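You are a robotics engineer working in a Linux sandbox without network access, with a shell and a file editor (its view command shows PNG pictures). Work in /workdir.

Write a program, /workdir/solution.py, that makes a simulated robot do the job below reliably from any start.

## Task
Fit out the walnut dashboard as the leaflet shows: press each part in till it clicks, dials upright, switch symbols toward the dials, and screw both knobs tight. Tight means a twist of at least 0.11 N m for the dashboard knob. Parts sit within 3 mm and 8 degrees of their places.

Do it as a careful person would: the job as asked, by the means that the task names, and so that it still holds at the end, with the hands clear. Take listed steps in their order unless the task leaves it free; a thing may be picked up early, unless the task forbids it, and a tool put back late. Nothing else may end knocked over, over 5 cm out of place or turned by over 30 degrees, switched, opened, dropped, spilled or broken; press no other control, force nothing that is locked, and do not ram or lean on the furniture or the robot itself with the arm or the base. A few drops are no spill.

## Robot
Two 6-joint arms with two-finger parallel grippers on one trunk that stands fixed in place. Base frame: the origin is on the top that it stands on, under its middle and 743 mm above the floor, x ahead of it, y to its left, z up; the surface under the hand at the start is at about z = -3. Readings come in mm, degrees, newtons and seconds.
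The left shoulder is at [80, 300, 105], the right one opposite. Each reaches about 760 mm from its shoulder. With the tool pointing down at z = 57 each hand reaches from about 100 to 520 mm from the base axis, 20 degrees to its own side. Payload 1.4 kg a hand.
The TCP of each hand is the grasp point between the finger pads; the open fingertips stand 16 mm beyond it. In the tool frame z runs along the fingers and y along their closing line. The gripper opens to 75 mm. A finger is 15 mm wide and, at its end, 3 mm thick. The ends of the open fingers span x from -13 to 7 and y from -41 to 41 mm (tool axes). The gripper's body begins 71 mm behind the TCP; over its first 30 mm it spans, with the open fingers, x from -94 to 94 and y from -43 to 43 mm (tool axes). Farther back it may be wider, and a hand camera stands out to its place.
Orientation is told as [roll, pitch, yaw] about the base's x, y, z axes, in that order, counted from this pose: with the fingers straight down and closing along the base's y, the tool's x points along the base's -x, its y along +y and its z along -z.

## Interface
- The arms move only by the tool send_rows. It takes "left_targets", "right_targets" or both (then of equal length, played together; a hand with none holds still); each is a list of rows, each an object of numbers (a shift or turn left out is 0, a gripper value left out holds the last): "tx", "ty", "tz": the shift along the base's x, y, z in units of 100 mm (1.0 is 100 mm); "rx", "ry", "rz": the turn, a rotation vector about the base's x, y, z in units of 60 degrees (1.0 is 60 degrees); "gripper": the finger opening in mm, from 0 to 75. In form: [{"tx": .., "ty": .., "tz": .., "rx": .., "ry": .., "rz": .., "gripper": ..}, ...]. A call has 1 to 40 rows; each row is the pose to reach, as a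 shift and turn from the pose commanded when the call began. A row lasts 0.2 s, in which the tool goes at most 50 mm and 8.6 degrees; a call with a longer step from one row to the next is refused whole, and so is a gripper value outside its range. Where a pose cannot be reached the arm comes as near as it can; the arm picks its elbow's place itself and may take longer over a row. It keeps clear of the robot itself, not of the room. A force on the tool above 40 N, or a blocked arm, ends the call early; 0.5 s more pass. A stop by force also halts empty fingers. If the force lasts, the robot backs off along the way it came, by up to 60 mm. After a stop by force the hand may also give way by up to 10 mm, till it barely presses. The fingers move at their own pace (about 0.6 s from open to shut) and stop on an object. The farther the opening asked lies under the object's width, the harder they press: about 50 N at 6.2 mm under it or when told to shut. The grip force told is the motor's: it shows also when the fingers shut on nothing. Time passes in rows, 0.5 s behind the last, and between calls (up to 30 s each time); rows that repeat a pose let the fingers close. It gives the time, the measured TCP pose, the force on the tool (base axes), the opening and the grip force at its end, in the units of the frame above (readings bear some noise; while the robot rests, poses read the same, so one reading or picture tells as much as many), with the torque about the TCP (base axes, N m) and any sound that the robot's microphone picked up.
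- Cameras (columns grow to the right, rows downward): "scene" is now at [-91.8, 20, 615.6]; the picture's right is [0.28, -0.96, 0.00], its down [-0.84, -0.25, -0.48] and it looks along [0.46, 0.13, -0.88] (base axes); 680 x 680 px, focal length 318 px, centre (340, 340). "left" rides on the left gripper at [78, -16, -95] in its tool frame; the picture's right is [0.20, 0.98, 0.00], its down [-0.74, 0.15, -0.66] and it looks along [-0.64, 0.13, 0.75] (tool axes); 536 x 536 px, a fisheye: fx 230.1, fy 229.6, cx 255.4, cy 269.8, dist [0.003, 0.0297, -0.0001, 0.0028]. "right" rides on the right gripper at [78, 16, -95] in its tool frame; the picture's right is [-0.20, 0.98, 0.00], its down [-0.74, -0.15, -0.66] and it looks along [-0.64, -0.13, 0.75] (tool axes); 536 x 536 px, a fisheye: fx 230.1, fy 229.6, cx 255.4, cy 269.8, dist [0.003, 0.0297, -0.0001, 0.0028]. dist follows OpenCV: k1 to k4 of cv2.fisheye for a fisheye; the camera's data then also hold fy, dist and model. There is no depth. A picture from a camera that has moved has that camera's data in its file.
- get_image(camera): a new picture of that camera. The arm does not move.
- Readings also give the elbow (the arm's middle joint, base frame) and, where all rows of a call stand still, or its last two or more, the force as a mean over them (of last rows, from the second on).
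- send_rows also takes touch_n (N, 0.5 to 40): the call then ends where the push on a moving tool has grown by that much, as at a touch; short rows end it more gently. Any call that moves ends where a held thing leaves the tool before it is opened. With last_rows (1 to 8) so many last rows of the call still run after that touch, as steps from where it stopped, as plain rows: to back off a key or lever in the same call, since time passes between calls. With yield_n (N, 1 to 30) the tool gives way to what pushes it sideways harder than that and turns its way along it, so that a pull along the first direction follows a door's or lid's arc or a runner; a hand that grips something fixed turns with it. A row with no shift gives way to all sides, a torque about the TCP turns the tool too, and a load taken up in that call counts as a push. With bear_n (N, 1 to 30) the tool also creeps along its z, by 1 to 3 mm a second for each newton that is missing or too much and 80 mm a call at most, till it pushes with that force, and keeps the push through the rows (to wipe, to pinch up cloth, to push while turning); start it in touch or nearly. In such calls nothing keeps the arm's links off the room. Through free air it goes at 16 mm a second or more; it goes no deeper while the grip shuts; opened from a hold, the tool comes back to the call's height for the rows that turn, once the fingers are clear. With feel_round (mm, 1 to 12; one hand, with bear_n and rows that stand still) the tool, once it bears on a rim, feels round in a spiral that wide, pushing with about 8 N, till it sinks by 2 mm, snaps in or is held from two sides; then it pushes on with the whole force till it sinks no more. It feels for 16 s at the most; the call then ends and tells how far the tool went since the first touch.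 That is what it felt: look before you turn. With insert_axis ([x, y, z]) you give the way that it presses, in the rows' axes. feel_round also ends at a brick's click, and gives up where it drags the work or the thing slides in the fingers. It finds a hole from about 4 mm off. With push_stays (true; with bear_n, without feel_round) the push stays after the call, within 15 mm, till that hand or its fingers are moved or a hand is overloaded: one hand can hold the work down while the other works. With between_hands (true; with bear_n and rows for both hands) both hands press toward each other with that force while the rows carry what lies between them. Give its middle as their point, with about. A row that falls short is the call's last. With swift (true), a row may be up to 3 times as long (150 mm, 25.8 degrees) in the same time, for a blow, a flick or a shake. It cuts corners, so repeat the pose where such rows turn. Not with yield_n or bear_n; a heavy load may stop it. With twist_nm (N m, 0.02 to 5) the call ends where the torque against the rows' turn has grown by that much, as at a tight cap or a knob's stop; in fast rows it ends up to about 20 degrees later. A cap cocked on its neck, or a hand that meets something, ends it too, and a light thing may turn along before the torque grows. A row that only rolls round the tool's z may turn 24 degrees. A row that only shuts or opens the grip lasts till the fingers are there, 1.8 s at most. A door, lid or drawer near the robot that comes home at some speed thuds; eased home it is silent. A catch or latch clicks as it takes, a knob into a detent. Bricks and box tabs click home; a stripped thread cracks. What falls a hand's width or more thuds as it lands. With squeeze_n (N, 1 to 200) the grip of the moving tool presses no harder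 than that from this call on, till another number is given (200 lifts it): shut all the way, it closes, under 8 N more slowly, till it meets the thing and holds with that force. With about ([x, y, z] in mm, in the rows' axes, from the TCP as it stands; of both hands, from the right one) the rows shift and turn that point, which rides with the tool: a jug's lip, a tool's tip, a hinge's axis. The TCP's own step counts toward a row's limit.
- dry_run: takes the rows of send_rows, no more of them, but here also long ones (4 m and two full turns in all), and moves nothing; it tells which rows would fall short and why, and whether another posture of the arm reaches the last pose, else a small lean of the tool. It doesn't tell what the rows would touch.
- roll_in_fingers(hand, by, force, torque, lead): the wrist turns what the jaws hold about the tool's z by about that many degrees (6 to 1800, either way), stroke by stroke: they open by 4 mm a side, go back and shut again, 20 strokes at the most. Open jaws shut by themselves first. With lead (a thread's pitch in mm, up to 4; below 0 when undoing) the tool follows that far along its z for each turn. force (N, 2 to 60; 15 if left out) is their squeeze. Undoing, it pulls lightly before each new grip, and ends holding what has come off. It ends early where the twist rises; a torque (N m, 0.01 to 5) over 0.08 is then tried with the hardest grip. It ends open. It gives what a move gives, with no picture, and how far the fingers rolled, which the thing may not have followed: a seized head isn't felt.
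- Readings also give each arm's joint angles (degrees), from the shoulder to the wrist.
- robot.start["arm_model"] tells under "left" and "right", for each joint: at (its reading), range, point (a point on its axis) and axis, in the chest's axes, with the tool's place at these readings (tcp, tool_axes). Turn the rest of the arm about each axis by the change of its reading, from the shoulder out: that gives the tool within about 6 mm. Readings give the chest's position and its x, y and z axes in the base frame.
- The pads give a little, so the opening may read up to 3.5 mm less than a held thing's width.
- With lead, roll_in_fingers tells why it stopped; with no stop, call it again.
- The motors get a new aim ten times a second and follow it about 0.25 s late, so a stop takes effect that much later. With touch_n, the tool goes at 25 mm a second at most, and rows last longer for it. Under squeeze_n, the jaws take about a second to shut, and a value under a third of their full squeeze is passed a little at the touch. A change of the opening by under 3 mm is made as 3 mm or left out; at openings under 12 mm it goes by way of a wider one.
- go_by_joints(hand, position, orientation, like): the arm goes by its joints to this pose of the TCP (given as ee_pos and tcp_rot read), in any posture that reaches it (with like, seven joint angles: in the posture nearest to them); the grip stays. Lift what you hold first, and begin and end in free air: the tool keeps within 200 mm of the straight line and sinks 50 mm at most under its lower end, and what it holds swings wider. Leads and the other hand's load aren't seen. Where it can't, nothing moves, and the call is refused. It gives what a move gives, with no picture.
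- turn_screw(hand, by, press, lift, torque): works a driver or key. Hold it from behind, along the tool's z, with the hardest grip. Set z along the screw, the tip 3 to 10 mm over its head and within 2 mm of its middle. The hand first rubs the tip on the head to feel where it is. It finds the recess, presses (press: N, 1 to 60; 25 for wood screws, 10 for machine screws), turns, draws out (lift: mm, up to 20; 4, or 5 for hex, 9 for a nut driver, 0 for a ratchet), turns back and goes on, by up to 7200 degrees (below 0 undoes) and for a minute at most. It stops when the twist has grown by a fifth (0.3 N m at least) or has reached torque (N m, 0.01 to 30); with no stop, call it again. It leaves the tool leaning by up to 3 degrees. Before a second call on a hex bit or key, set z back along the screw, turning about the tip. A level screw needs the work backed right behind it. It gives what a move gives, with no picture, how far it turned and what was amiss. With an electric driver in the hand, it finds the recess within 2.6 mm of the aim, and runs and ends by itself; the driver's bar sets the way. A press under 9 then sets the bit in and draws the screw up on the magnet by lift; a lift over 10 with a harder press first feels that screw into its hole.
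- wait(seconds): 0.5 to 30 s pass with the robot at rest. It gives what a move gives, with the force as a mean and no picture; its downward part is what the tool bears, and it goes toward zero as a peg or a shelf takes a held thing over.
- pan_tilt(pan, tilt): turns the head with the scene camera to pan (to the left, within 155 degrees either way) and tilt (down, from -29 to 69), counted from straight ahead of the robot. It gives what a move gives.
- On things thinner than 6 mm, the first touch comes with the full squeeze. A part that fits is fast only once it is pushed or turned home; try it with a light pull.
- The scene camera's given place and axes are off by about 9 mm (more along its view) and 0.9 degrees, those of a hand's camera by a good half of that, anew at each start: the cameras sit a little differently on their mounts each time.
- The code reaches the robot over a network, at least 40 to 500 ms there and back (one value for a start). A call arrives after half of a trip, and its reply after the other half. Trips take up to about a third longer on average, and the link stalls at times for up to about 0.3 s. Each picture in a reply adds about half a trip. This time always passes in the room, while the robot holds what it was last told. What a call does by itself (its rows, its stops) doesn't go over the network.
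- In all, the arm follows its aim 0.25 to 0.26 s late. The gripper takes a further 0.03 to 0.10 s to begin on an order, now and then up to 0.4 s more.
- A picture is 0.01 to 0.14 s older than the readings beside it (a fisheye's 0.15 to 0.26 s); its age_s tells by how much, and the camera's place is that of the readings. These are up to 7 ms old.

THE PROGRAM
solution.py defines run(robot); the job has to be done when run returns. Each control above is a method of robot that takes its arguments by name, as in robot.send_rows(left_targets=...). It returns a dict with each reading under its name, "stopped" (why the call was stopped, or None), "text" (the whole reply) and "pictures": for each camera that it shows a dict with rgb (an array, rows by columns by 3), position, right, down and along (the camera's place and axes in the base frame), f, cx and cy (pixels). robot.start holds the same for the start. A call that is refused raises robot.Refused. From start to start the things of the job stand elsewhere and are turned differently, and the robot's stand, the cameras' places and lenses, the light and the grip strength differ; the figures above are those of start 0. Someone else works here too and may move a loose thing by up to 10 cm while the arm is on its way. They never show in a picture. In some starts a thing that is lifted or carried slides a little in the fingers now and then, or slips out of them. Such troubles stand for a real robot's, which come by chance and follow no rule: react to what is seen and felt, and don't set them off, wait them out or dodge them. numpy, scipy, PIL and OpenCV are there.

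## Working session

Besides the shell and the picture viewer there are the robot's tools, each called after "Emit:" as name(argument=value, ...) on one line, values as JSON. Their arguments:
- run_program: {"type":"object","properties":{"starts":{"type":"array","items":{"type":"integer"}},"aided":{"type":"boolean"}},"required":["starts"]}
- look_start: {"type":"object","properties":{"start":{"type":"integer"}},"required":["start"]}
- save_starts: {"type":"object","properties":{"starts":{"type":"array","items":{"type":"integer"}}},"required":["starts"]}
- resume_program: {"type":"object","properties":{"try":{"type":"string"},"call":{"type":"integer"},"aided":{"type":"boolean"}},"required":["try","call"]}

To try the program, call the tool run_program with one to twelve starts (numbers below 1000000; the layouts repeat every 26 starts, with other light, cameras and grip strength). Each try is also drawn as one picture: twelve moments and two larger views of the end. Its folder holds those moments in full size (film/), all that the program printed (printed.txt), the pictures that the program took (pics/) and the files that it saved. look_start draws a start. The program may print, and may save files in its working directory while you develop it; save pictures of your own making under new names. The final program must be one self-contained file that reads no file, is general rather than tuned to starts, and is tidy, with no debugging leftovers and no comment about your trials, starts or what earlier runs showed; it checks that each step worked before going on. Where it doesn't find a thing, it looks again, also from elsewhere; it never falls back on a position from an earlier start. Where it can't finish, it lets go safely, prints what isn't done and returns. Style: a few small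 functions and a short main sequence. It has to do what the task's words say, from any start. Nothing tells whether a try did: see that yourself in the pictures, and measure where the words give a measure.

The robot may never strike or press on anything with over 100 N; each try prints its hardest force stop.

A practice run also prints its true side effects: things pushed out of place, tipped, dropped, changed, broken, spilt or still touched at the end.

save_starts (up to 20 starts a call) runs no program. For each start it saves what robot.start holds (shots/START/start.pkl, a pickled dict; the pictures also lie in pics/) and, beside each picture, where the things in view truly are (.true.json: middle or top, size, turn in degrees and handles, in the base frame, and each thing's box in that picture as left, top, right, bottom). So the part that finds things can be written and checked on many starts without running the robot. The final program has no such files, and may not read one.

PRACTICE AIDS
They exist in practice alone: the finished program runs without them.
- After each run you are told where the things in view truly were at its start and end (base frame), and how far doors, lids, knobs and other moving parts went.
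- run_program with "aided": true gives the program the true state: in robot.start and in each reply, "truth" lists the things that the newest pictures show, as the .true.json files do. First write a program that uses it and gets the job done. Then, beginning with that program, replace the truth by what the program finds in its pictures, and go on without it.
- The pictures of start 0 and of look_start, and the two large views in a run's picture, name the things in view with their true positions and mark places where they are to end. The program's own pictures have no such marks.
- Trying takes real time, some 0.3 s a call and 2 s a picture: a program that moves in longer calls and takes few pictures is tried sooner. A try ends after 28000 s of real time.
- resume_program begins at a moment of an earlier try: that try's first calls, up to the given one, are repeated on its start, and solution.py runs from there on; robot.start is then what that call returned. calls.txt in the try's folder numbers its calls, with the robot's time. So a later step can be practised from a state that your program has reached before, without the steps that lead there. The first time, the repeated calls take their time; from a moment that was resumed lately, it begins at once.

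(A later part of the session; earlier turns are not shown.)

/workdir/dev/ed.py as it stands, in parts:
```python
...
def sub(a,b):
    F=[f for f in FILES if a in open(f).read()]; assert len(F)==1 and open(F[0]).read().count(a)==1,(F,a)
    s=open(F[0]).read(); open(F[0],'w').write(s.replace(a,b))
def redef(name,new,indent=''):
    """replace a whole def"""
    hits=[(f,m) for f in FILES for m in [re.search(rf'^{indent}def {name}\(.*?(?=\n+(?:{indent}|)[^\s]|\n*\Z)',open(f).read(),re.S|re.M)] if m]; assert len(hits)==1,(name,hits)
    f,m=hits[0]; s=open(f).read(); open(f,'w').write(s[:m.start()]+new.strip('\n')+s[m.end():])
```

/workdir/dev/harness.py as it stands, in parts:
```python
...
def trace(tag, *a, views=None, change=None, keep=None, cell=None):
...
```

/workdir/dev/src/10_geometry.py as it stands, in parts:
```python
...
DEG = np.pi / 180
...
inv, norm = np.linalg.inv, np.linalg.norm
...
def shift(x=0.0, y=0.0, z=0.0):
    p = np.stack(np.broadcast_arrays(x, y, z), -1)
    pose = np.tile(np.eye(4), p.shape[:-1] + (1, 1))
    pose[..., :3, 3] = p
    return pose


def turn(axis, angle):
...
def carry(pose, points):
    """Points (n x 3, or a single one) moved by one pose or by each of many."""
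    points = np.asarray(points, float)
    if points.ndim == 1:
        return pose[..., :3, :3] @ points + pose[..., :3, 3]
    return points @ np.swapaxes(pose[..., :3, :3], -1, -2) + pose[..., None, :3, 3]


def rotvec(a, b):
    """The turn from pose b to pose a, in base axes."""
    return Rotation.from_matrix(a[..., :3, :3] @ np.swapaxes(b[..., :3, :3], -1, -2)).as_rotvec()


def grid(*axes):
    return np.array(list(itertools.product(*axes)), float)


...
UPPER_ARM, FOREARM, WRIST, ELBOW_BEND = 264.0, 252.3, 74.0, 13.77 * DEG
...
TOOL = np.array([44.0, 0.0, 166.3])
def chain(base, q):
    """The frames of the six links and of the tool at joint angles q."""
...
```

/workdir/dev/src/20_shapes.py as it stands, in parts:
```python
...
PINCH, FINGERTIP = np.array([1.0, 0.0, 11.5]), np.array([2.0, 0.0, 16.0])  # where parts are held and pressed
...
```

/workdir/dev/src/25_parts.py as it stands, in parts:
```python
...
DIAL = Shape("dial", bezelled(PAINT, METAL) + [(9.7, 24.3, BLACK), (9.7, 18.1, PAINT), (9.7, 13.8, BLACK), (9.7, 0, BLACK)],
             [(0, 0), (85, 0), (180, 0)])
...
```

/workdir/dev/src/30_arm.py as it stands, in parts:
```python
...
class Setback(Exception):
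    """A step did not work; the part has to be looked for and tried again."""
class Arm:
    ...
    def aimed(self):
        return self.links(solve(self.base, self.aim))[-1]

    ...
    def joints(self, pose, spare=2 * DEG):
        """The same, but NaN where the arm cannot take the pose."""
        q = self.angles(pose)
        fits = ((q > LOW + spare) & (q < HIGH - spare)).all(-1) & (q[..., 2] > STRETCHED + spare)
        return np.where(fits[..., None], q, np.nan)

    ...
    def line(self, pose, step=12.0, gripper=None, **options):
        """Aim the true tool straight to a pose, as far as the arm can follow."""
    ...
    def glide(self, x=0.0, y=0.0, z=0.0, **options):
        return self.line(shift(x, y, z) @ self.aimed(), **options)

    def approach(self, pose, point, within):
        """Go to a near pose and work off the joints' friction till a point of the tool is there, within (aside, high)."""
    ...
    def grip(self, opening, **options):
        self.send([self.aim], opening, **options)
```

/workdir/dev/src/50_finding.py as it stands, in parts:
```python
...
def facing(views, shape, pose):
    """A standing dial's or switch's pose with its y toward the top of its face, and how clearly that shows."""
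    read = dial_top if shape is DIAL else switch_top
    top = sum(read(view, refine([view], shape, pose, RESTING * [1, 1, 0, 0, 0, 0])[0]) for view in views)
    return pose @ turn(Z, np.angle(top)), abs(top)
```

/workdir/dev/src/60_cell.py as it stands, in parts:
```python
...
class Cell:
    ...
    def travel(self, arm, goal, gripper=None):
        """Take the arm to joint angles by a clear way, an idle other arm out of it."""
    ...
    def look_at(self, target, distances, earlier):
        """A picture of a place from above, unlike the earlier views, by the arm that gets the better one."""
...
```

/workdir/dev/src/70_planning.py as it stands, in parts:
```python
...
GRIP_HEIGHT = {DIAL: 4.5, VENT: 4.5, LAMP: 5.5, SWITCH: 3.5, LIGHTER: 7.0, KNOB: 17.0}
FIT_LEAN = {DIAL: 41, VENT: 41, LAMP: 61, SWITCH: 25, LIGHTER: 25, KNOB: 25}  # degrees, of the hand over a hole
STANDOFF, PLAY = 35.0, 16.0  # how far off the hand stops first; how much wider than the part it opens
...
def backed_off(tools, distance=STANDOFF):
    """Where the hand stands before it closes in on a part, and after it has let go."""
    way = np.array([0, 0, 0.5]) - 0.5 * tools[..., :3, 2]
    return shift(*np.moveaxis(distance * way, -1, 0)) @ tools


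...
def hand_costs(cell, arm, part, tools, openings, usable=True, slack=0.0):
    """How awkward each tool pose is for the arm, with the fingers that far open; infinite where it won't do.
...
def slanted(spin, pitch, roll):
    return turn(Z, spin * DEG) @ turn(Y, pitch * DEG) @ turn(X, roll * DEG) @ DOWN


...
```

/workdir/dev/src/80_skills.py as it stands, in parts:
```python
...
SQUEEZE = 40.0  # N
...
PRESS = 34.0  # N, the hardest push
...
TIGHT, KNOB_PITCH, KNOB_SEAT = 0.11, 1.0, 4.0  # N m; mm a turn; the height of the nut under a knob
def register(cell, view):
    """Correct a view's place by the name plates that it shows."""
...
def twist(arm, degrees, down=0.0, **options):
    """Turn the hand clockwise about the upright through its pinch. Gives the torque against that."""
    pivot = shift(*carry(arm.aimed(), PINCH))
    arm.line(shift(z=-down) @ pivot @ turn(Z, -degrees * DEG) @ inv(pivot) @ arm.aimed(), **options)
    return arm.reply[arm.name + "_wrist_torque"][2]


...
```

```bash
cd /workdir/dev/src; cat 80_skills.py 90_main.py; cd ..; cat build.sh res.sh m7.py harness.py ed.py
```

```text
# ---------------------------------------------------------------- taking and putting down

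SQUEEZE = 40.0  # N


def search_table(cell, wanted):
    """Look over the whole table and set the poses of all loose parts anew; look closer till the wanted one is found."""
    def spot_on_table(rests=slice(None)):
        spot_parts(cell, views, cell.parts, standing_out(views, cell.bench(4) + [0, 0, 10], cell.part_boxes()), rests)

    views, doubtful = survey(cell)
    loose = {part: part.pose for part in cell.parts if not part.done}
    for part in loose:
        part.pose = None
    spot_on_table(slice(1))
    spot_on_table()
    if wanted.pose is None and wanted.carried:
        spot_parts(cell, views, [wanted], carry(cell.panel, grid(range(-224, 225, 32), range(-80, 81, 32), [10])))
    closer = peer(cell, doubtful)
    while wanted.pose is None and (view := next(closer, None)):
        views.append(view)
        spot_on_table()
    trace("survey", [part.name for part in cell.parts if part.pose is None], keep=views)
    for part, pose in loose.items():
        if part.pose is None:
            part.pose = pose


def inspect(cell, part):
    """Look at the part from close by and set its exact pose."""
    views, place = [], cell.ground(part.centre())
    for _ in range(4):
        view = cell.look_at(place + [0, 0, 12], (130, 280), views)
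        if view is None:
            continue
        views.append(view)
        score, pose = locate(views[-2:], part, place, part.shape.rests, 28, cell.part_boxes(part))
        trace("inspect", part, score, pose, views=views)
        standing = pose[2, 2] > 0.9
        if score > 0.38:
            part.pose, clear = facing(views, part.shape, pose) if standing and part.shape in (DIAL, SWITCH) else (pose, 1)
            trace("facing", part, clear, part.pose) if clear != 1 else 0
            place[:2] = part.centre()[:2]
            if clear > 0.5 and (standing and score > 0.55 or len(views) > 1):
                return
        elif len(views) > 1 and score < 0.25:
            break
    part.decoys.append(place)
    part.pose = None
    raise Setback("it is not where it was seen")


def pick(cell, part, move):
    """Close in on the part under the hand's camera, grip it and lift it."""
    arm, grasp, pose = move.arm, move.grasp, part.pose
    views, boxes = [], cell.part_boxes(part)
    cell.travel(arm, arm.joints(backed_off(pose @ grasp)), move.opening)
    for station, reaches in ((backed_off, (8, 6, 4, 3, 2, 2)), (lambda tool: backed_off(tool, 7), (4, 3, 2, 2))):
        arm.approach(station(pose @ grasp), PINCH, (1.5, 3))
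        views.append(cell.snap(arm))
        spread = np.array([3, 3, 1, 0, 0, 0.02 * (pose[2, 2] < 0.9)]) / len(views) ** 2
        pose, share = refine(views, part.shape, pose, spread, boxes=boxes, reaches=reaches)
        trace("before", part, share, pose, views=views, change=pose @ inv(part.pose))
        if share < 0.2 and views[-1].shows(carry(pose, part.shape.facets), boxes).mean() > 0.5:
            arm.line(backed_off(part.pose @ grasp))
            raise Setback("it has moved")
    miss = arm.approach(pose @ grasp, PINCH, (0.8, 1))
    arm.grip(0, squeeze_n=SQUEEZE)
    trace("grip", part, miss, arm.width, move.widths[1] - 2)
    if not move.widths[0] < arm.width < move.widths[1]:
        arm.grip(move.opening)
        arm.line(backed_off(pose @ grasp))
        raise Setback("the fingers missed it")
    slid = carry(inv(arm.tool()) @ pose @ grasp, PINCH) - PINCH
    slid[1] = -carry(inv(grasp), part.shape.middle)[1]
    arm.held, arm.hold, part.carried = part, shift(*slid) @ inv(grasp), True
    arm.line(backed_off(pose @ grasp))


def let_go(arm):
    arm.held.pose, arm.held = arm.tool() @ arm.hold, None
    arm.grip(arm.width + PLAY)
    arm.line(backed_off(arm.aimed()))


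def put_down(cell, arm, goal):
    tool = goal @ inv(arm.hold)
    cell.travel(arm, arm.joints(backed_off(tool), 0))
    arm.approach(shift(z=8) @ tool, PINCH, (3, 3))
    height = arm.lower(shift(z=-5) @ tool, PINCH, 4)
    trace("put", arm.held, height - 5, (arm.tool() - tool)[:3, 3])
    let_go(arm)


def set_aside(cell, arm):
    """Put what the hand holds on the table, however it lies in the fingers."""
    spots = free_spots(cell, arm.held, arm.held.shape.rests, 3000)
    costs = hand_costs(cell, arm, arm.held, shift(z=3) @ spots @ inv(arm.hold), arm.width + PLAY, slack=1) - spots[:, 2, 2]
    if not np.isfinite(costs.min()):
        raise Setback("no place to put it")
    put_down(cell, arm, spots[costs.argmin()])


def fetch(cell, part, move):
    """Make the move. True if the part is then in the hand, False if it has been put down to be taken anew."""
    pick(cell, part, move)
    if move.goal is None:
        set_aside(cell, move.arm)
    elif not move.home:
        put_down(cell, move.arm, move.goal)
    return move.home


def shove(cell, part):
    """Push a part out of its corner, with another loose part as a longer finger."""
    arm = min(cell.arms, key=lambda arm: norm(arm.base[:3, 3] - part.centre()))
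    loose = [other for other in cell.placed() if not other.done and other is not part and other.shape.bottom < 0]
    if not loose:
        raise Setback("no way to take it")
    pusher = max(loose, key=lambda other: (other.shape is LIGHTER, other.shape is LAMP))
    inspect(cell, pusher)
    move = plan(cell, pusher, arm)
    if move is None:
        raise Setback("nothing to push it with")
    if not fetch(cell, pusher, move):
        return
    options = [plan_shove(cell, arm, part, heading) for heading in grid(range(0, 360, 90), (-8, 0, 8)).sum(1)]
    cost, tools, goal = min(options, key=lambda option: option[0])
    trace("shove", part, pusher.name, np.array([option[0] for option in options]))
    if not np.isfinite(cost):
        raise Setback("no way to push it")
    cell.travel(arm, arm.joints(backed_off(tools[0])))
    arm.approach(backed_off(tools[0]), PINCH, (2, 3))
    for tool in tools:
        arm.line(tool, 6)
        trace("push", part, (tool - arm.tool())[:3, 3], arm.force, cell.gaps(arm, arm.joints(tool), cell.obstacles(arm, part), arm.width, True), arm.joints(tool) / DEG)
    part.pose = shift(*(arm.tool() - tools[-1])[:2, 3]) @ goal
    arm.line(backed_off(arm.aimed()))
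    put_down(cell, arm, move.goal)


# ---------------------------------------------------------------- fitting

PRESS = 34.0  # N, the hardest push
IN_HAND = np.array([2, 0.7, 2, 0.01, 0.1, 0.01])  # the spread of a held part's pose, in the tool's axes
TIGHT, KNOB_PITCH, KNOB_SEAT = 0.11, 1.0, 4.0  # N m; mm a turn; the height of the nut under a knob


def register(cell, view):
    """Correct a view's place by the name plates that it shows."""
    plates, pixels = named_labels(cell, view, True)
    spread, frame = np.array([1, 1, 1, 0.2 * DEG, 0.2 * DEG, 0.2 * DEG]), shift(*view.tool[:3, 3])

    def misfit(values):
        view.place(frame @ nudge(values * spread) @ inv(frame))
        return np.r_[np.ravel(view.project(carry(cell.panel, plates)) - pixels) / 0.5, values]

    values = optimize.least_squares(misfit, np.zeros(6), loss="soft_l1").x
    misfit(values)
    trace("register", view.arm.name, len(plates), values)
    return view


def watch(cell, arm):
    """Bring the other hand's camera to where it sees the held part from the side; gives the arms that see it."""
    helper, tool = cell.other(arm), arm.tool()
    target = carry(tool @ arm.hold, [0, 0, arm.held.shape.bottom + 5])
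    q, offsets = cell.viewpoints(helper, target, (140, 300), 60 * DEG, 20000)
    far = norm(offsets, axis=1)
    rays = offsets / far[:, None]
    centres, radii = arm.balls(arm.q, arm.width, laden=False)
    along = np.maximum(rays @ (centres - target).T, 0)
    hidden = (norm(centres - target - along[..., None] * rays[:, None], axis=-1) < radii + 0.1 * along).any(1)
    tight = cell.gaps(helper, q, arm.boxes(), OPEN)[:, 0] < 35
    costs = far / 100 + 3 * abs(rays[:, 2] - 0.5) - 2 * abs(rays @ tool[:3, 1]) + 5 * hidden + 9 * tight
    trace("watch", len(q), *([costs.min(), offsets[costs.argmin()], abs(rays @ tool[:3, 1])[costs.argmin()]] if len(q) else []))
    return [arm, helper] if cell.look_from(helper, q, costs) else [arm]


def measure_hold(cell, arm, watchers):
    """Set the held part's pose in the hand. Gives the arm's error at this place, as a correction of tool poses."""
    views = [register(cell, cell.snap(watcher)) for watcher in watchers]
    part, tool, boxes = arm.held, views[0].tool, cell.part_boxes()
    x, z, angle = grid((0, -3, 3), (0, -3, 3), (0, -8, 8, -16, 16, -24, 24)).T
    guesses = tool @ shift(x, -arm.hold[1, 3], z) @ shift(*PINCH) @ turn(Y, angle * DEG) @ shift(*-PINCH) @ arm.hold
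    likely = [0, *np.argsort(-agreement(views, part, guesses, 0, boxes))[:5]]
    poses, shares = map(np.array, zip(*(refine(views, part.shape, guess, IN_HAND, tool, boxes) for guess in guesses[likely])))
    best = np.argmax(agreement(views, part, poses, 0, boxes) + 0.7 * shares - 0.03 * np.sign(likely))
    trace("hold", arm.held, shares[best], poses[best], views=views, change=inv(tool) @ poses[best] @ inv(arm.hold), keep=guesses[0])
    arm.hold = inv(tool) @ poses[best]
    return arm.tool() @ inv(tool)


def is_caught(arm):
    """Whether the held part stays put when the hand pulls lightly to either side."""
    aim, places = arm.aimed(), []
    for side in (-7, 7, 0):
        arm.line(aim @ shift(y=side))
        places.append(carry(arm.tool(), PINCH))
    trace("caught", arm.held, norm(places[1] - places[0]))
    return norm(places[1] - places[0]) < 7


def insert(cell, arm, seat):
    """Bring the held part into its hole or onto its stud. Gives where the arm finds the seat."""
    shape = arm.held.shape
    mouth, foot = shift(z=entry(shape)) @ seat, [0, 0, shape.bottom]
    cell.travel(arm, arm.joints(backed_off(shift(z=-DIP) @ mouth @ inv(arm.hold)), 0))
    arm.approach(shift(z=2 * HOVER) @ mouth @ inv(arm.hold), carry(arm.hold, foot), (2, 3))
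    watchers = watch(cell, arm)
    for attempt, step in enumerate((0, *range(7))):
        # The search goes mostly across the closing line, where the part's place is known least well.
        aside = complex(*arm.tool()[:2, 1]) * complex(0.4 * np.sin(2 * step), 0.7 * (-1) ** step * ((step + 1) // 2))
        for height, within in ((HOVER + 1, (1, 2)), (HOVER - 2, (0.35, 1.5))):
            tool = shift(aside.real, aside.imag) @ measure_hold(cell, arm, watchers) @ mouth @ inv(arm.hold)
            miss = arm.approach(shift(z=height) @ tool, carry(arm.hold, foot), within)
        depth = DIP - arm.lower(shift(z=-DIP) @ tool, carry(arm.hold, foot), 6)
        trace("peck", arm.held, attempt, miss, -depth, carry(arm.tool() @ arm.hold, foot) - carry(tool @ arm.hold, foot))
        if depth > (0.5 if shape is KNOB else 5) and (shape is not KNOB and not attempt or is_caught(arm)):
            error = measure_hold(cell, arm, watchers)
            x, y, z = (inv(error @ mouth) @ arm.tool() @ arm.hold)[:3, 3]
            trace("dipped", x, y, z)
            if abs(z + depth) < 4 and np.hypot(x, y) < 4.5:
                return error @ seat
        arm.line(shift(z=2 * HOVER) @ tool)
    raise Setback("it does not go in")


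def sink(cell, arm):
    """Let the held part down its hole as far as the hand has room, and let go."""
    part, tool = arm.held, arm.tool()
    depths = np.arange(0, (inv(cell.panel) @ tool @ arm.hold)[2, 3] - 3)
    room = np.isfinite(hand_costs(cell, arm, part, shift(z=-depths) @ tool, arm.width + PLAY))
    height = arm.lower(shift(z=1 - room.cumprod().sum()) @ tool, PINCH, 7)
    trace("sink", part, len(depths), room.cumprod().sum(), height)
    part.presses_left = 3
    let_go(arm)


def press(cell, part):
    """Push the part home with the shut fingertips, till it clicks."""
    part.presses_left -= 1
    seat = cell.panel @ shift(*part.place)
    spin, pitch = grid(range(0, 360, 15), range(-32, 33, 4)).T
    tools = seat @ shift(z=part.shape.top) @ slanted(spin, pitch, 0) @ shift(*-FINGERTIP)
    costs = np.array([hand_costs(cell, arm, part, tools, 0) for arm in cell.arms])
    costs += norm((carry(tools, -TOOL - [0, 0, WRIST]) - seat[:3, 3])[:, :2], axis=1) / 30
    which, best = np.unravel_index(costs.argmin(), costs.shape)
    arm, tool, proud = cell.arms[which], tools[best], (inv(seat) @ part.pose)[2, 3]
    cell.travel(arm, arm.joints(shift(z=proud + 20) @ tool, 0), 0)
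    arm.approach(shift(z=proud + 5) @ tool, FINGERTIP, (1, 3))
    clicks = arm.clicks
    for _ in range(int(proud + 120) // 7):
        miss = carry(tool, FINGERTIP) - carry(arm.tool(), FINGERTIP)
        astray = norm(miss[:2]) > 8 or miss[2] > 10 or arm.force[2] > (PRESS if miss[2] > -10 else PRESS / 2)
        if arm.clicks > clicks or astray or not arm.glide(*miss[:2] / 2, -7):
            break
    trace("press", part, arm.name, costs.min(), arm.clicks - clicks, miss, (arm.tool() - arm.aimed())[2, 3], arm.force)
    arm.line(shift(z=proud + 20) @ tool)
    if arm.clicks == clicks:
        raise Setback("it did not click")
    part.pose, part.done = seat, True


def twist(arm, degrees, down=0.0, **options):
    """Turn the hand clockwise about the upright through its pinch. Gives the torque against that."""
    pivot = shift(*carry(arm.aimed(), PINCH))
    arm.line(shift(z=-down) @ pivot @ turn(Z, -degrees * DEG) @ inv(pivot) @ arm.aimed(), **options)
    return arm.reply[arm.name + "_wrist_torque"][2]


def tighten(arm):
    """Turn on in small steps. True once the knob holds against well over the twist that is asked."""
    torques = [0]
    while min(torques[-2:]) < 3 * TIGHT and len(torques) < 15:
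        torques.append(twist(arm, 1.2))
    trace("tighten", np.array(torques) * 10)
    return min(torques[-2:]) >= 3 * TIGHT


def stroke_ends(cell, arm, part, seat, opening):
    """The tool pose at which strokes on a knob can begin, and their length in degrees."""
    pinch, angles = carry(arm.tool(), PINCH), np.arange(-80, 81, 5)
    tools = shift(*seat[:2, 3], pinch[2]) @ turn(Z, -angles * DEG) @ shift(*-pinch) @ arm.tool()
    runs = ndimage.label(np.isfinite(hand_costs(cell, arm, part, tools, opening)) | (abs(angles) <= 20))[0]
    first, last = np.flatnonzero(runs == runs[angles == 0])[[0, -1]]
    return tools[first], angles[last] - angles[first] - 5


def screw(cell, arm, seat):
    """Run the held knob down its stud in strokes with a light grip, then draw it up with a firm one."""
    part, opening, helper = arm.held, 2 * KNOB.half[0] + PLAY, cell.other(arm)
    cell.travel(helper, helper.rest)
    part.pose, arm.held = cell.panel @ shift(*part.place, KNOB_SEAT), None
    start, stroke = stroke_ends(cell, arm, part, seat, opening)
    turned, seated = 0.0, False
    for _ in range(13 * 360 // stroke):
        arm.grip(opening)
        arm.approach(shift(z=-KNOB_PITCH * min(turned / 360, 8)) @ start, PINCH, (1, 1.5))
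        arm.grip(0, squeeze_n=50 if seated else 24)
        if abs(arm.width - 2 * KNOB.half[0]) > 4:
            break
        if seated and tighten(arm):
            part.done = True
            break
        seated = not seated and (twist(arm, stroke, 4, twist_nm=TIGHT) > TIGHT or bool(arm.reply["stopped"]))
        turned += rotvec(start, arm.tool())[2] / DEG
        trace("stroke", turned, stroke, arm.reply[arm.name + "_wrist_torque"][2], arm.width, carry(arm.tool(), PINCH) - seat[:3, 3])
    arm.grip(opening)
    arm.line(backed_off(arm.aimed()))
    if not part.done:
        raise Setback("it did not draw tight")


# ---------------------------------------------------------------- the job

def prepare(cell):
    """Lift the hands, find the dashboard and learn the arms' errors."""
    for arm in cell.arms:
        arm.resync()
        arm.line(shift(z=135 - arm.tool()[2, 3]) @ arm.tool())
    for arm in cell.arms:
        calibrate(cell, arm)
    cell.leaflet = cell.panel @ shift(0, 203, -PANEL_HEIGHT)


def advance(cell, part):
    """Bring the part one step nearer home: into its seat, or to where the hand can take it anew."""
    if part.presses_left:
        return press(cell, part)
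    if part.pose is None:
        search_table(cell, part)
    if part.pose is None:
        raise Setback("it was not found")
    inspect(cell, part)
    move = plan(cell, part)
    if move is None:
        return shove(cell, part)
    if fetch(cell, part, move):
        seat = insert(cell, move.arm, move.goal)
        return screw(cell, move.arm, seat) if part.shape is KNOB else sink(cell, move.arm)


def empty_hands(cell):
    for arm in cell.arms:
        if arm.held and arm.width < 6:
            arm.held.pose, arm.held = arm.tool() @ arm.hold, None
        elif arm.held:
            set_aside(cell, arm)


def park(cell):
    """Put down what is still held and take both hands clear."""
    for arm in 3 * cell.arms:
        with contextlib.suppress(Setback):
            empty_hands(cell)
            if abs(arm.q - arm.rest).max() > 5 * DEG:
                cell.travel(arm, arm.rest)


def fit(cell, part):
    setbacks = 0
    trace("====", part, cell=cell)
    for _ in range(20):
        try:
            empty_hands(cell)
            advance(cell, part)
        except Setback as setback:
            print(f"{part.name}: {setback}")
            trace("SETBACK", part, setback)
            part.mishaps += [arm.tool() for arm in cell.arms]
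            setbacks += 1
        if part.done or setbacks == 8:
            return


def run(robot):
    cell = Cell(robot)
    parts = [Part(*job) for job in JOBS]
    cell.parts = parts + [Part(BLOCK, "wooden")]
    try:
        prepare(cell)
        for part in parts:
            fit(cell, part)
    except Setback as setback:
        print(f"Stopped: {setback}")
    finally:
        park(cell)
        left = [part.name for part in parts if not part.done]
        print("Not done: " + ", ".join(left) if left else "The dashboard is fitted out.")


#!/bin/bash
# build.sh main.py : dev build
cd /workdir/dev; cat src/*.py harness.py "$@" > ../solution.py; python -m py_compile ../solution.py && wc -l ../solution.py
#!/bin/bash
# res.sh run call "part indices"
cat > /workdir/dev/m9.py <<F
def run(robot):
    robot = Spy(robot); robot.n = $2; cell = revive('/workdir/runs/$1/c%04d.pkl' % $2, robot)
    for p in cell.parts: p.__dict__.setdefault('presses_left', 0); p.__dict__.setdefault('carried', False)
    $4
    try:
        for i in [$3]: fit(cell, cell.parts[i])
        park(cell)
    finally:
        dump((cell, robot.log), 'state.pkl')
F
/workdir/dev/build.sh m9.py
real_run = run


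def run(robot):
    robot = Spy(robot)
    try:
        real_run(robot)
    finally:
        dump((CELL[0] if CELL else None, robot.log), 'state.pkl')
        print('calls', robot.n, 'pictures', robot.pics, 'cpu', int(time.process_time()), 't', robot.log[-1][3].get('t'))
# ---- dev harness
import pickle, time, sys, types, os


class Spy:
    def __init__(self, robot):
        self._r = robot; self.start = robot.start; self.Refused = robot.Refused; self.n = 0; self.log = []; self.truth = robot.start.get('truth'); self.pics = 0; SPY[:] = [self]

    def __getattr__(self, name):
        f = getattr(self._r, name)
        def g(**k):
            self.n += 1
            r = f(**k)
            if r.get('truth'): self.truth = r['truth']
            extra = [l for l in r.get('text', '').splitlines() if name != 'get_image' and not l.startswith(('left_', 'right_', 'chest', 'head', 't:', 'truth', 'stops so far')) and 'allow a turn' not in l]
            if extra or r.get('stopped'): trace('!', name, r.get('stopped'), *[e[:260] for e in extra])
            self.pics += name == 'get_image'
            self.log.append((self.n, name, k, {a: b for a, b in r.items() if a != 'pictures'}))
            return r
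        return g


class _P(pickle.Pickler):
    def persistent_id(self, o):
        if isinstance(o, Spy): return 'robot'
        if isinstance(o, Shape): return 'class:' + o.name.upper()
        if isinstance(o, type) and globals().get(o.__name__) is o and o.__module__ == Spy.__module__: return 'class:' + o.__name__


def dump(o, path):
    with open(path, 'wb') as f: _P(f).dump(o)


def undump(path, robot=None):
    class U(pickle.Unpickler):
        def persistent_load(self, i): return robot if i == 'robot' else globals()[i[6:]]
    with open(path, 'rb') as f: return U(f).load()
np.set_printoptions(suppress=True, precision=2, linewidth=200)

CELL = []; SPY = []


lean = lambda T: int(np.degrees(np.arctan2(-T[2, 0], -T[2, 2])))


def trace(tag, *a, views=None, change=None, keep=None, cell=None):
    if cell: CELL[:] = [cell]; dump(cell, f'c{SPY[0].n:04d}.pkl')
    out = []; part = None; pose = None
    for x in a:
        if isinstance(x, Part): part = x; out.append(x.name)
        elif np.shape(x) == (4, 4):
            c = carry(x, part.shape.middle); pose = x
            out.append(f'{c.round(1)} tilt {np.degrees(np.arccos(np.clip(x[2, 2], -1, 1))):.0f}')
        elif isinstance(x, (float, np.floating)): out.append(f'{x:.2f}')
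        elif isinstance(x, np.ndarray): out.append(str(x.round(1)))
        else: out.append(str(x))
    if change is not None:
        p = PINCH if tag == 'hold' else c
        out.append(f'moved {(carry(change, p) - p).round(1)} {(rotvec(change, np.eye(4)) / DEG).round(1)}')
    n = SPY[0].n if SPY else 0
    if views or keep is not None:
        os.makedirs('tr', exist_ok=True)
        small = lambda V: [dict(rgb=v.rgb, field=v.field, arm=v.arm.name, q=v.q, tool=v.tool, camera=v.camera, screens=v.screens) for v in V]
        dump((n, tag, part and part.shape, part and part.colour, pose, small(views or keep), keep if views else None, SPY[0].truth if SPY else None), f'tr/{n:04d}_{tag}.pkl')
    with open('trace.txt', 'a') as f: print(n, tag, ' '.join(' '.join(out).split()).replace('[ ', '['), file=f)


def revive(path, robot):
    cell = undump(path, robot); cell.robot = robot
    for a in cell.arms: a.robot = robot; a.note(robot.start)
    return cell


def look_away(robot):
    robot.pan_tilt(pan=150, tilt=-25); robot.get_image(camera='scene')
import glob,re
FILES=sorted(glob.glob('/workdir/dev/src/*.py'))
def sub(a,b):
    F=[f for f in FILES if a in open(f).read()]; assert len(F)==1 and open(F[0]).read().count(a)==1,(F,a)
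    s=open(F[0]).read(); open(F[0],'w').write(s.replace(a,b))
def redef(name,new,indent=''):
    """replace a whole def"""
    hits=[(f,m) for f in FILES for m in [re.search(rf'^{indent}def {name}\(.*?(?=\n+(?:{indent}|)[^\s]|\n*\Z)',open(f).read(),re.S|re.M)] if m]; assert len(hits)==1,(name,hits)
    f,m=hits[0]; s=open(f).read(); open(f,'w').write(s[:m.start()]+new.strip('\n')+s[m.end():])
```

```bash
cd /workdir/dev; cat t60.py; cat t56.py; cat t27.py; cat summ.py; grep -h -E "tighten|stroke" ../runs/022_start34/trace.txt | tail -50
```

```text
from data import *
run,lo,hi,arm=sys.argv[1],*map(int,sys.argv[2:5])
cell,log=undump(f'/workdir/runs/{run}/state.pkl'); a=cell.arms[arm]
for n,nm,k,r in log:
    if not lo<=n<=hi or nm=='get_image': continue
    a.note(r); T=a.tool(); p=carry(T,PINCH)
    t=[t for t in r.get('truth') or [] if 'knob' in t['name'] and norm(t['centre'][:2]-p[:2])<20]
    print(n,t and (t[0]['centre'],t[0]['yaw'],t[0]['foot_top_z']),'yaw',round(np.arctan2(T[1,1],T[0,1])/DEG,1),p.round(1),lean(T),'F',a.force,r[a.name+'_wrist_torque'],a.width,r[a.name+'_grip_force'])
from data import *
for run,name,lo,hi in(('022_start31','fuel',212,275),('022_start36','water',150,222)):
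    cell,log=undump(f'/workdir/runs/{run}/state.pkl'); a=cell.arms[0]; R={r.n:r for r in records(run,lo,hi)}
    for n,nm,k,r in log[lo:hi]:
        if nm!='get_image': a.note(r)
        for t in r.get('truth') or []:
            if name in t['name'] and nm=='get_image':
                T=a.tool(); print(n,t['centre'],{k:v for k,v in t.items() if k not in('name','centre','box','size')},'tool yaw',round(np.arctan2(T[1,1],T[0,1])/DEG,1),'est',n in R and round(np.arctan2(*R[n].pose[1::-1,0])/DEG,1))
from data import *
RUNS=[os.path.basename(r) for r in sorted(glob.glob('/workdir/runs/01[46]_*'))]
D={}
for run in RUNS:
    R=list(records(run,0,1e9,['hold'])); groups=[[R[0]]]
    for a,b in zip(R,R[1:]):
        if b.n-a.n<25 : groups[-1].append(b)
        else: groups.append([b])
    for g in groups:
        H=[inv(r.views[0].tool)@r.pose for r in g[:3]]; L=[np.degrees(np.arctan2(-h[0,2],-h[2,2])) for h in H]; F=np.array([carry(h,[0,0,g[0].shape.bottom]) for h in H])
        D.setdefault(g[0].shape.name,[]).append((L[0],np.ptp(L),norm(F[1]-F[0])))
    cell,log=undump(f'/workdir/runs/{run}/state.pkl'); T={}
    for l in log:
        for t in l[3].get('truth') or []: T[t['name']]=t
    yaw=np.degrees(np.arctan2(*cell.panel[1::-1,0]))
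    key=[k for k in T['oil dial gauge'] if 'yaw' in k or 'turn' in k][0]
    print(run,[round(t[key]-yaw) for n,t in sorted(T.items()) if 'dial' in n],[round(t[key]-yaw) for n,t in sorted(T.items()) if 'switch' in n])
for k,v in D.items(): print(k,' '.join(f'{a:.0f}:{b:.0f}/{c:.1f}' for a,b,c in sorted(v)))
import sys,re,glob,collections,numpy as np
np.set_printoptions(suppress=True,precision=1,linewidth=200)
num=lambda s:[float(x) for x in re.findall(r'-?\d+\.?\d*',s)]
for d in sorted(sum((glob.glob(f'/workdir/runs/{a}*') for a in sys.argv[1:]),[]),key=lambda d:(d[:18],int(d.split('start')[1]))):
    try: L=[l.rstrip().split(' ',2)+[''] for l in open(d+'/trace.txt')]
    except OSError: continue
    by=collections.defaultdict(list)
    for l in L: by[l[1]].append((int(l[0]),l[2]))
    pk=[(n,s.split()[1],int(num(s)[0])) for n,s in by['peck']]; many=[f'{n}:{s}{a+1}' for (n,s,a),nx in zip(pk,pk[1:]+[(0,0,0)]) if a>0 and nx[2]==0]
    pf=[num(s)[-1] for n,s in by['press']] or [0]
    print(d[14:],'calls',L[-1][0],'plans',len(by['plan']),'pinch',[n for n,s in by['pinch']],'pecks',*many,f'press {min(pf):.0f}-{max(pf):.0f}','surv',[(n,s) if s!='[]' else n for n,s in by['survey']])
    odd=[]
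    for n,s in by['SETBACK']: odd.append(f'{n} !{s}')
    for n,s in by['before']:
        v=num(s)
        if v[0]<.3 or np.linalg.norm(v[5:8])>6: odd.append(f'{n} before {s.split()[1]} {v[0]} d{np.linalg.norm(v[5:8]):.0f}')
    for n,s in by['grip']:
        v=num(s)
        if np.linalg.norm(v[:3])>2.5: odd.append(f'{n} grip {v[:3]}')
    for n,s in by['hold']:
        v=num(s)
        if v[0]<.3 or np.linalg.norm(v[5:8])>4 or np.linalg.norm(v[8:11])>12: odd.append(f'{n} hold {s.split()[1]} {v[0]} d{np.linalg.norm(v[5:8]):.0f} a{np.linalg.norm(v[8:11]):.0f}')
    for n,s in by['!']:
        if 'snap' not in s: odd.append(f'{n} '+re.sub(r'.*\(row \d+: ','',s)[:70])
    for n,s in by['tighten']: odd.append(f'{n} T{s}')
    odd.sort(key=lambda s:int(s.split()[0])); print('   ','; '.join(odd)[:1300])
1534 stroke 154.06 155 0.02 26.60 [0.2 0.1 26.6]
1540 stroke 307.93 155 0.02 26.60 [0.7 0.2 25.9]
1546 stroke 462.02 155 0.01 27.00 [-0.3 0.7 25.5]
1552 stroke 615.98 155 0.00 27.00 [0.3 0.5 24.2]
1559 stroke 770.01 155 0.03 27.00 [-0.4 0.8 25.4]
1566 stroke 924.12 155 0.01 27.00 [-0.1 0.7 23.2]
1571 stroke 1078.51 155 0.02 26.60 [-0.2 0.3 21.4]
1576 stroke 1232.85 155 0.00 26.60 [0.2 0.8 23.8]
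1582 stroke 1386.82 155 0.04 26.60 [-0.2 0.6 22.9]
1588 stroke 1540.65 155 0.06 27.00 [0.4 0.1 23.6]
1596 stroke 1694.71 155 0.07 27.00 [1.4 0.1 22.6]
1602 stroke 1848.51 155 0.02 27.00 [-0.3 0.8 20.8]
1608 stroke 2002.79 155 0.03 27.00 [-0.6 0.4 20.5]
1616 stroke 2142.40 155 -0.09 26.60 [0.1 0.7 20.4]
1634 tighten [0. 0.5 1. 0.5 0.7 0.9 0.9 1. 0.9 1.3 1.1 1.8 1.3 1.1 1.1]
1634 stroke 2156.99 155 0.11 26.30 [-0.4 0.1 19.9]
1638 stroke 2158.73 155 -0.11 26.60 [0.3 -0.3 20.8]
1646 tighten [0. 1.3 2.1 2. 3.4 3.7]
1694 stroke 154.56 155 0.05 27.00 [1.1 -0.6 27.5]
1698 stroke 309.74 155 0.02 27.00 [0.7 -0.6 26.4]
1704 stroke 464.19 155 0.02 27.00 [0.7 -0.3 26.7]
1710 stroke 618.45 155 0.00 26.60 [0.6 -0.4 25.6]
1715 stroke 772.97 155 -0.03 26.60 [0.7 -0.3 26.1]
1720 stroke 927.76 155 0.04 26.60 [0.5 -0.1 24.5]
1726 stroke 1082.15 155 0.01 26.60 [1.6 -0.8 24.7]
1731 stroke 1236.93 155 0.00 27.00 [0.1 0. 24. ]
1736 stroke 1391.66 155 0.02 27.00 [0.7 -0.4 23.3]
1742 stroke 1546.35 155 0.03 27.00 [0.4 -0.4 23.4]
1747 stroke 1701.08 155 0.00 27.00 [0. -0.1 22. ]
1753 stroke 1855.62 155 -0.02 26.60 [1.4 -0.5 21.8]
1759 stroke 2010.12 155 0.01 26.60 [0.8 -0.3 22.1]
1765 stroke 2147.09 155 -0.04 26.60 [0. -0.1 21.5]
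1783 tighten [0. 0.8 1.5 1.3 1.5 0.6 1.8 1.2 1.5 2. 2.1 1.9 1.8 1.7 2. ]
1783 stroke 2162.30 155 0.20 26.30 [0.2 -0.6 22.2]
1787 stroke 2164.48 155 -0.18 27.00 [-0.5 0.1 23.5]
1804 tighten [0. 1.6 2.1 1.7 3.1 3.5 3.2 2.8 2.1 2.3 2. 2.2 2.5 3.2 4.1]
1804 stroke 2177.90 155 0.41 26.30 [-1.1 0.9 23.3]
1809 stroke 2178.83 155 -0.13 26.60 [-0.5 -0.1 23.6]
1826 tighten [0. 0.9 1.7 2.6 3. 3.3 2.9 2.2 3.1 1.9 2.5 2.1 2.4 3.5 3.6]
```

```bash
cd /workdir/runs; grep -H tighten 016_*/trace.txt 022_*/trace.txt | sed 's/trace.txt://' | cut -c1-150
```

```text
016_start17/1355 tighten [0. 0.5 1.5 1.6 1.9 1.9 1.8 2.1 2.3 2.1 2.4 2.2 1.9 1.9 3.4]
016_start17/1367 tighten [0. 1.5 1.2 1.5 3.5 4.8]
016_start17/1513 tighten [0. 1.2 1.2 1.3 1.2 1. 1.8 2. 1.4 1.6 1.6 1.3 1.3 1.4 1.4]
016_start17/1524 tighten [0. 1.2 2. 3.7 3.8]
016_start18/1400 tighten [0. 1.1 1.6 1.8 1.5 1.8 1.8 1.6 1.7 1.9 1.9 2.4 2.5 3.9 5.2]
016_start18/1573 tighten [0. 1.1 1.3 1.4 1.5 1.9 2. 1.4 1.8 2. 1.9 2.1 2.7 3.4 4.7]
016_start19/1402 tighten [0. 1.5 1.4 1.6 1.7 1.9 2.2 2. 2.2 1.8 2.4 2.2 2. 2.5 4. ]
016_start19/1417 tighten [0. 0.1 0.5 1.5 2.9 4.1 5.3]
016_start19/1582 tighten [0. 0.8 0.6 1.4 1.2 1. 0.4 1.1 1.9 1.2 1.1 1.2 1.6 1.2 1.6]
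016_start19/1596 tighten [0. 1.7 2.1 2.4 3. 3.8 5.3]
016_start20/1607 tighten [0. 0.8 1.6 1.6 1.7 2.3 1.5 2. 1.8 2.3 2. 2. 2.1 2.9 3.4]
016_start20/1620 tighten [0. 0.8 1.3 1.4 1.8 3.5 5.2]
016_start20/1689 tighten [0. 0.1 0.6 0.6 0.5 -0.1 0.3 0.5 0.3 0.4 0.5 0.1 0.1 0.4 -0.5]
016_start20/1711 tighten [0. 0.1 0.1 0.3 0.5 0.1 0.3 0.3 0.6 0. -0.3 0.4 0.4 0.5 0.5]
016_start20/1733 tighten [0. -0.2 0. -0.1 -0.1 -0.2 0.2 0.1 0.5 0.7 0.4 0.4 0. 0.2 0.2]
016_start20/1754 tighten [0. 0. 0.1 0.3 0.1 0.6 0.3 0.4 0.1 0.1 0.2 0.2 0.4 0.3 -0.1]
016_start20/1775 tighten [0. 0.3 0.5 0.6 0.7 0.6 0.5 0.6 0.4 0.3 0.3 1. 0.2 0.5 0.4]
016_start20/1796 tighten [0. 0.3 0.3 -0.1 0.1 0.1 0. -0.1 0.2 0.3 0.6 0.3 0.4 0.4 0. ]
016_start20/1818 tighten [0. 0.3 0.2 0.3 0.2 0.4 0.4 0.5 0.5 0.3 0.2 0.8 -0.1 0.9 0.2]
016_start20/1840 tighten [0. 0.1 -0.1 0.3 0.1 0.6 0. 0.3 0.4 -0.2 0.1 0. 0. 0.3 0.3]
016_start20/1862 tighten [0. 0.3 0.9 0.2 0.2 0.4 0.1 -0.3 0.3 0.3 0. 0.7 0.3 0.7 0.8]
016_start20/1883 tighten [0. 0.4 0.4 0.2 0.3 0. 0.6 0.2 0.2 0.2 0.3 0.5 0.4 0.3 0.4]
016_start20/1904 tighten [0. -0.2 0.1 0.3 0.9 0.2 0. 0.2 0.1 0.2 0.1 0.4 0.1 0.5 0.3]
016_start20/1927 tighten [0. 0.4 0.5 0.3 0.5 0.5 0.5 0.8 0.5 0.2 0.3 0.3 0.1 0.5 0.7]
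016_start21/1929 tighten [0. 1.3 1.6 1.5 1.2 1.7 1.5 2. 1.9 1.6 1.5 2. 1.7 1.5 2.3]
016_start21/1943 tighten [0. 1.6 1.4 1.3 2.6 4.5 5. ]
016_start21/2091 tighten [0. 1.6 1.6 1.5 1.3 1.6 0.8 1.9 1.9 1.4 1.6 1.5 1.1 1.1 1.2]
016_start21/2104 tighten [0. 1.8 2.4 3.4 3.9]
016_start22/1400 tighten [0. 1. 1.4 1.6 1.5 1.1 1.7 1.5 2. 2. 2.1 1.8 2.1 1.9 3.5]
016_start22/1418 tighten [0. 0.5 1.3 0.8 1.4 1.7 3.6 4.7]
016_start22/1564 tighten [0. 1.6 1.3 1.9 1.7 1.7 1.4 1.9 2.3 1.8 2.1 2.2 1.7 2.5 3.7]
016_start22/1582 tighten [0. 0.5 2.1 1.7 2. 2.6 2.6 2.8 3.5 4.2]
016_start23/1768 tighten [0. 1. 1.2 1.1 1.4 1.3 1.4 1.7 1.8 1.3 2. 1.7 2. 1.9 1.1]
016_start23/1787 tighten [0. 0.4 1.2 1. 2.3 3. 3.2 4. 4.3]
016_start23/1944 tighten [0. 1.2 1.1 1.6 1.6 1.8 1.7 1.9 2.3 2.2 2.1 2. 2.3 2.2 4.8]
016_start23/1960 tighten [0. 0.2 1.1 1.8 1.8 3.4 5.4]
022_start31/1887 tighten [0. 0.6 1.1 1. 1.1 1. 1.8 1.3 1.4 2. 1.5 2.1 1.4 1.9 1.6]
022_start31/1909 tighten [0. 1.1 0.9 1. 1.3 2.1 2.2 2.1 2.8 4.1 4.4]
022_start31/2070 tighten [0. 1.8 0.6 1. 0.7 0.7 1.3 1.5 2. 1.1 1.1 1. 1.5 1.9 1.6]
022_start31/2088 tighten [0. 1.2 1.3 3.6 5.8]
022_start33/1736 tighten [0. 1.3 1.3 1.8 1.7 1.6 1.7 2. 2.2 1.8 2. 2.2 2. 2.3 3.7]
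022_start33/1751 tighten [0. 0.8 1.8 2.5 3.3 4.6]
022_start33/1894 tighten [0. 1.6 1.6 1.8 1.8 1.9 1.8 2.2 2. 2.1 2.1 1.9 2.4 2.4 3.6]
022_start33/1907 tighten [0. 1. 1.3 1.6 2.6 3.9 5.2]
022_start34/1634 tighten [0. 0.5 1. 0.5 0.7 0.9 0.9 1. 0.9 1.3 1.1 1.8 1.3 1.1 1.1]
022_start34/1646 tighten [0. 1.3 2.1 2. 3.4 3.7]
022_start34/1783 tighten [0. 0.8 1.5 1.3 1.5 0.6 1.8 1.2 1.5 2. 2.1 1.9 1.8 1.7 2. ]
022_start34/1804 tighten [0. 1.6 2.1 1.7 3.1 3.5 3.2 2.8 2.1 2.3 2. 2.2 2.5 3.2 4.1]
022_start34/1826 tighten [0. 0.9 1.7 2.6 3. 3.3 2.9 2.2 3.1 1.9 2.5 2.1 2.4 3.5 3.6]
022_start36/1460 tighten [0. 0.6 0.9 1.1 1. 1.1 1. 1.1 1.3 1.3 1.5 1. 1.4 1.5 1.3]
022_start36/1474 tighten [0. 1.7 2.2 1.9 3.4 4.4]
022_start36/1625 tighten [0. 1.3 1.4 1.6 1.6 1.7 1.5 1.7 1.5 1.9 1.8 1.5 2.2 1.7 1.3]
022_start36/1643 tighten [0. 0.9 1.2 1.9 2.8 3.8 5.7]
022_start42/1504 tighten [0. 0.9 1.2 1.1 0.7 1.4 0.4 1.5 0.9 1.9 1.1 2.3 2.1 1.6 1. ]
022_start42/1517 tighten [0. 1.3 1.4 2.6 3.8 6.6]
022_start42/1654 tighten [0. 0.9 1.5 1.5 1.8 1.4 1.6 1.6 2. 1.7 2.5 2.1 1.9 2. 2.6]
022_start42/1671 tighten [0. 0.8 1.3 1.3 3.8 4.7]
022_start46/1414 tighten [0. 0.3 0.7 0.7 0.9 0.7 0.8 1.4 1.1 1.4 1.7 1. 1.9 2. 2. ]
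022_start46/1427 tighten [0. 1.4 2. 3.6 3.6]
022_start46/1594 tighten [0. 0. 1. 1.2 0.9 0.8 1.4 1.7 1.3 1.5 1.4 1.4 1.3 1. 1. ]
022_start46/1608 tighten [0. 1.1 1.4 3.2 4.3 5.7]
```

```bash
cd /workdir/dev; cp -r src src_old4; python - <<'E'
from ed import *
sub("LAMP: 61,","LAMP: 53,")
redef('tighten','''
def tighten(arm, torque):
    """Turn on in small steps. True once the knob holds against that torque."""
    torques = [0]
    while min(torques[-2:]) < torque and len(torques) < 15:
        torques.append(twist(arm, 1.2))
    trace("tighten", np.array(torques) * 10)
    return min(torques[-2:]) >= torque
''')
sub("""    turned, seated = 0.0, False
""","""    turned, seated = 0.0, False
    margins = itertools.chain((3, 3, 2.6, 2.2), itertools.repeat(1.8))  # less is asked as the fingers keep slipping
""")
sub("if seated and tighten(arm):","if seated and tighten(arm, next(margins) * TIGHT):")
redef('press','''
def over_seat(cell, part, height, point, opening):
    """The handiest arm and tool pose with a point of the tool that high over the part's seat."""
    seat = cell.panel @ shift(*part.place, height)
    tools = seat @ slanted(*grid(range(0, 360, 15), range(-32, 33, 4)).T, 0) @ shift(*-point)
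    costs = np.array([hand_costs(cell, arm, part, tools, opening) for arm in cell.arms])
    costs += norm((carry(tools, -TOOL - [0, 0, WRIST]) - seat[:3, 3])[:, :2], axis=1) / 30
    if not np.isfinite(costs.min()):
        raise Setback("no way to get at it")
    arm, best = np.unravel_index(costs.argmin(), costs.shape)
    return cell.arms[arm], tools[best]


def skew(cell, dial):
    """How far a dial that lies loose in its hole is turned from upright."""
    seat, views = cell.panel @ shift(*dial.place, PROUD), []
    for _ in range(4):
        if view := cell.look_at(carry(seat, [0, 0, DIAL.top]), (130, 280), views):
            views.append(register(cell, view))
            pose, clear = facing(views, DIAL, seat)
            trace("skew", dial, clear, rotvec(pose, seat)[2] / DEG, pose, views=views)
            if clear > 0.5:
                return rotvec(pose, seat)[2]
    raise Setback("its face cannot be read")


def straighten(cell, dial):
    """Turn a dial upright in its hole, as it may have turned between the fingers."""
    opening = 2 * DIAL.half[0] + PLAY / 2
    for _ in range(4):
        angle = skew(cell, dial)
        if abs(angle) < 3 * DEG:
            return
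        arm, tool = over_seat(cell, dial, DIAL.top - 1, PINCH, opening)
        cell.travel(arm, arm.joints(backed_off(tool)), opening)
        arm.approach(backed_off(tool, 12), PINCH, (1, 3))
        arm.approach(tool, PINCH, (1, 1.5))
        arm.grip(0, squeeze_n=SQUEEZE)
        pivot = cell.panel @ shift(*dial.place)
        arm.approach(pivot @ turn(Z, -np.clip(angle, -0.4, 0.4)) @ inv(pivot) @ arm.tool(), PINCH, (3, 3))
        arm.grip(opening)
        arm.line(backed_off(arm.aimed()))
    raise Setback("it does not turn upright")


def press(cell, part):
    """Push the part home with the shut fingertips, till it clicks."""
    part.presses_left -= 1
    if part.shape is DIAL:
        straighten(cell, part)
    seat = cell.panel @ shift(*part.place)
    (arm, tool), proud = over_seat(cell, part, part.shape.top, FINGERTIP, 0), (inv(seat) @ part.pose)[2, 3]
    cell.travel(arm, arm.joints(shift(z=proud + 20) @ tool, 0), 0)
    arm.approach(shift(z=proud + 5) @ tool, FINGERTIP, (1, 3))
    clicks = arm.clicks
    for _ in range(int(proud + 120) // 7):
        miss = carry(tool, FINGERTIP) - carry(arm.tool(), FINGERTIP)
        astray = norm(miss[:2]) > 8 or miss[2] > 10 or arm.force[2] > (PRESS if miss[2] > -10 else PRESS / 2)
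        if arm.clicks > clicks or astray or not arm.glide(*miss[:2] / 2, -7):
            break
    trace("press", part, arm.name, arm.clicks - clicks, miss, (arm.tool() - arm.aimed())[2, 3], arm.force)
    arm.line(shift(z=proud + 20) @ tool)
    if arm.clicks == clicks:
        raise Setback("it did not click")
    part.pose, part.done = seat, True
''')
sub("PRESS = 34.0  # N, the hardest push\n","PRESS = 34.0  # N, the hardest push\nPROUD = 1.5  # how far a part stands out of its seat till it is pressed home\n")
E
grep -h -E "^[0-9]+ press" ../runs/022_*/trace.txt | awk '{print $NF}' | tr -d ']' | sort -n | tail -8; grep -n -E "^(4[89][0-9]|5[0-9][0-9]|6[0-3][0-9]) " ../runs/022_start31/trace.txt | grep -v register | cut -c1-170
```

```text
17.8
17.9
18.1
18.2
18.9
19.3
19.8
20.4
152:487 put green lamp 0.69 [0.2 -0.6 0.9]
153:491 inspect green lamp 0.73 [210.6 -519.7 2.1] tilt 90
154:493 inspect green lamp 0.62 [209.6 -519.7 1.8] tilt 79
155:493 plan green lamp right 1.50 18.00 -18 60 [319. -7.2 61.1] tilt 0
156:496 before green lamp 0.66 [209.1 -520.7 1.7] tilt 79 moved [-0.5 -0.9 -0.1] [-0. 0. 0.6]
157:499 before green lamp 0.71 [208.8 -520.2 1.7] tilt 79 moved [-0.8 -0.5 -0.1] [-0. 0. 0.6]
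158:501 grip green lamp [0. 0.4 -0.4] 17.40 18.00
159:505 watch 310 0.87 [-122.9 188. 125.6] 0.87
162:509 hold green lamp 0.87 [316.9 -8.1 91.7] tilt 5 moved [0.5 -0. -0.6] [0. 4.7 -0. ]
165:514 hold green lamp 0.82 [318.7 -6. 87.8] tilt 1 moved [0.3 0.1 0. ] [0. 1.2 -0. ]
166:527 peck green lamp 0 [0.1 -0.4 -0.4] -9.61 [0.5 -0.2 -9.6]
169:529 hold green lamp 0.32 [314.8 -9.3 78.2] tilt 24 moved [-3. -0.1 -2.5] [-0. 23.9 0. ]
170:529 dipped -3.06 -0.03 -4.76
173:532 hold green lamp 0.94 [319.3 -6.3 91. ] tilt 3 moved [1.5 0.1 4.7] [0. -20.7 -0. ]
176:536 hold green lamp 0.93 [320.5 -7. 89.5] tilt 5 moved [-0.7 -0.1 2.2] [-0. 5. 0.]
177:547 peck green lamp 1 [0.8 1.5 1.6] -1.46 [-0.6 -0.4 -1.7]
180:550 hold green lamp 0.94 [317.3 -7.1 90.6] tilt 0 moved [0.1 0.1 -0.5] [-0. -0.5 0. ]
183:553 hold green lamp 0.98 [318.6 -6.6 90. ] tilt 1 moved [0.2 -0. -0.3] [-0. -0.7 0. ]
184:560 peck green lamp 2 [0. -0.1 1.2] -0.49 [-0. -0.7 -1.4]
187:563 hold green lamp 0.95 [319.6 -6.4 90.9] tilt 1 moved [0.5 -0.1 -0.4] [0. -1.9 -0. ]
190:566 hold green lamp 0.89 [317.8 -7.3 88.6] tilt 2 moved [-0.3 -0. 0.6] [0. 2.3 -0. ]
191:578 peck green lamp 3 [-0.1 -0.5 -0.7] -9.57 [0.2 0.4 -9.6]
192:581 caught green lamp 2.44
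195:583 hold green lamp 0.35 [320. -6.3 68.5] tilt 1 moved [3. 0.1 2.3] [-0. -0.9 0. ]
196:583 dipped 1.23 0.35 -14.12
199:586 hold green lamp 0.88 [316.5 -6.6 90.7] tilt 6 moved [-2.1 0.1 -4. ] [0. -5.5 0. ]
202:590 hold green lamp 0.90 [319.6 -6.9 88.6] tilt 1 moved [0.1 0. -0.4] [0. -1. -0.]
203:602 peck green lamp 4 [-0.6 -0. -0.4] -1.67 [-0.7 -0.5 -3.2]
206:605 hold green lamp 0.94 [319.4 -5.6 90.9] tilt 1 moved [-0.1 0. -0.2] [0. 0.4 -0. ]
209:610 hold green lamp 0.93 [317.5 -7.1 90.1] tilt 0 moved [-0. 0. -0.1] [0. 0. -0.]
210:618 peck green lamp 5 [-0.2 0.1 -0.4] -9.26 [1.5 0.4 -9.3]
211:621 caught green lamp 2.47
214:623 hold green lamp 0.30 [317.9 -6.7 71. ] tilt 14 moved [-0. -0.1 2.8] [-0. 15.7 0. ]
215:623 dipped 0.26 0.89 -11.72
216:626 sink green lamp 7 7 -0.46
217:635 ! send_rows None heard: snap
218:635 press green lamp right 0.51 1 [-0.6 0.1 -2.2] 16.62 [0.2 0.7 8.6]
219:636 ==== red lamp
220:638 inspect red lamp 0.72 [397.4 -581.7 1.8] tilt 79
```

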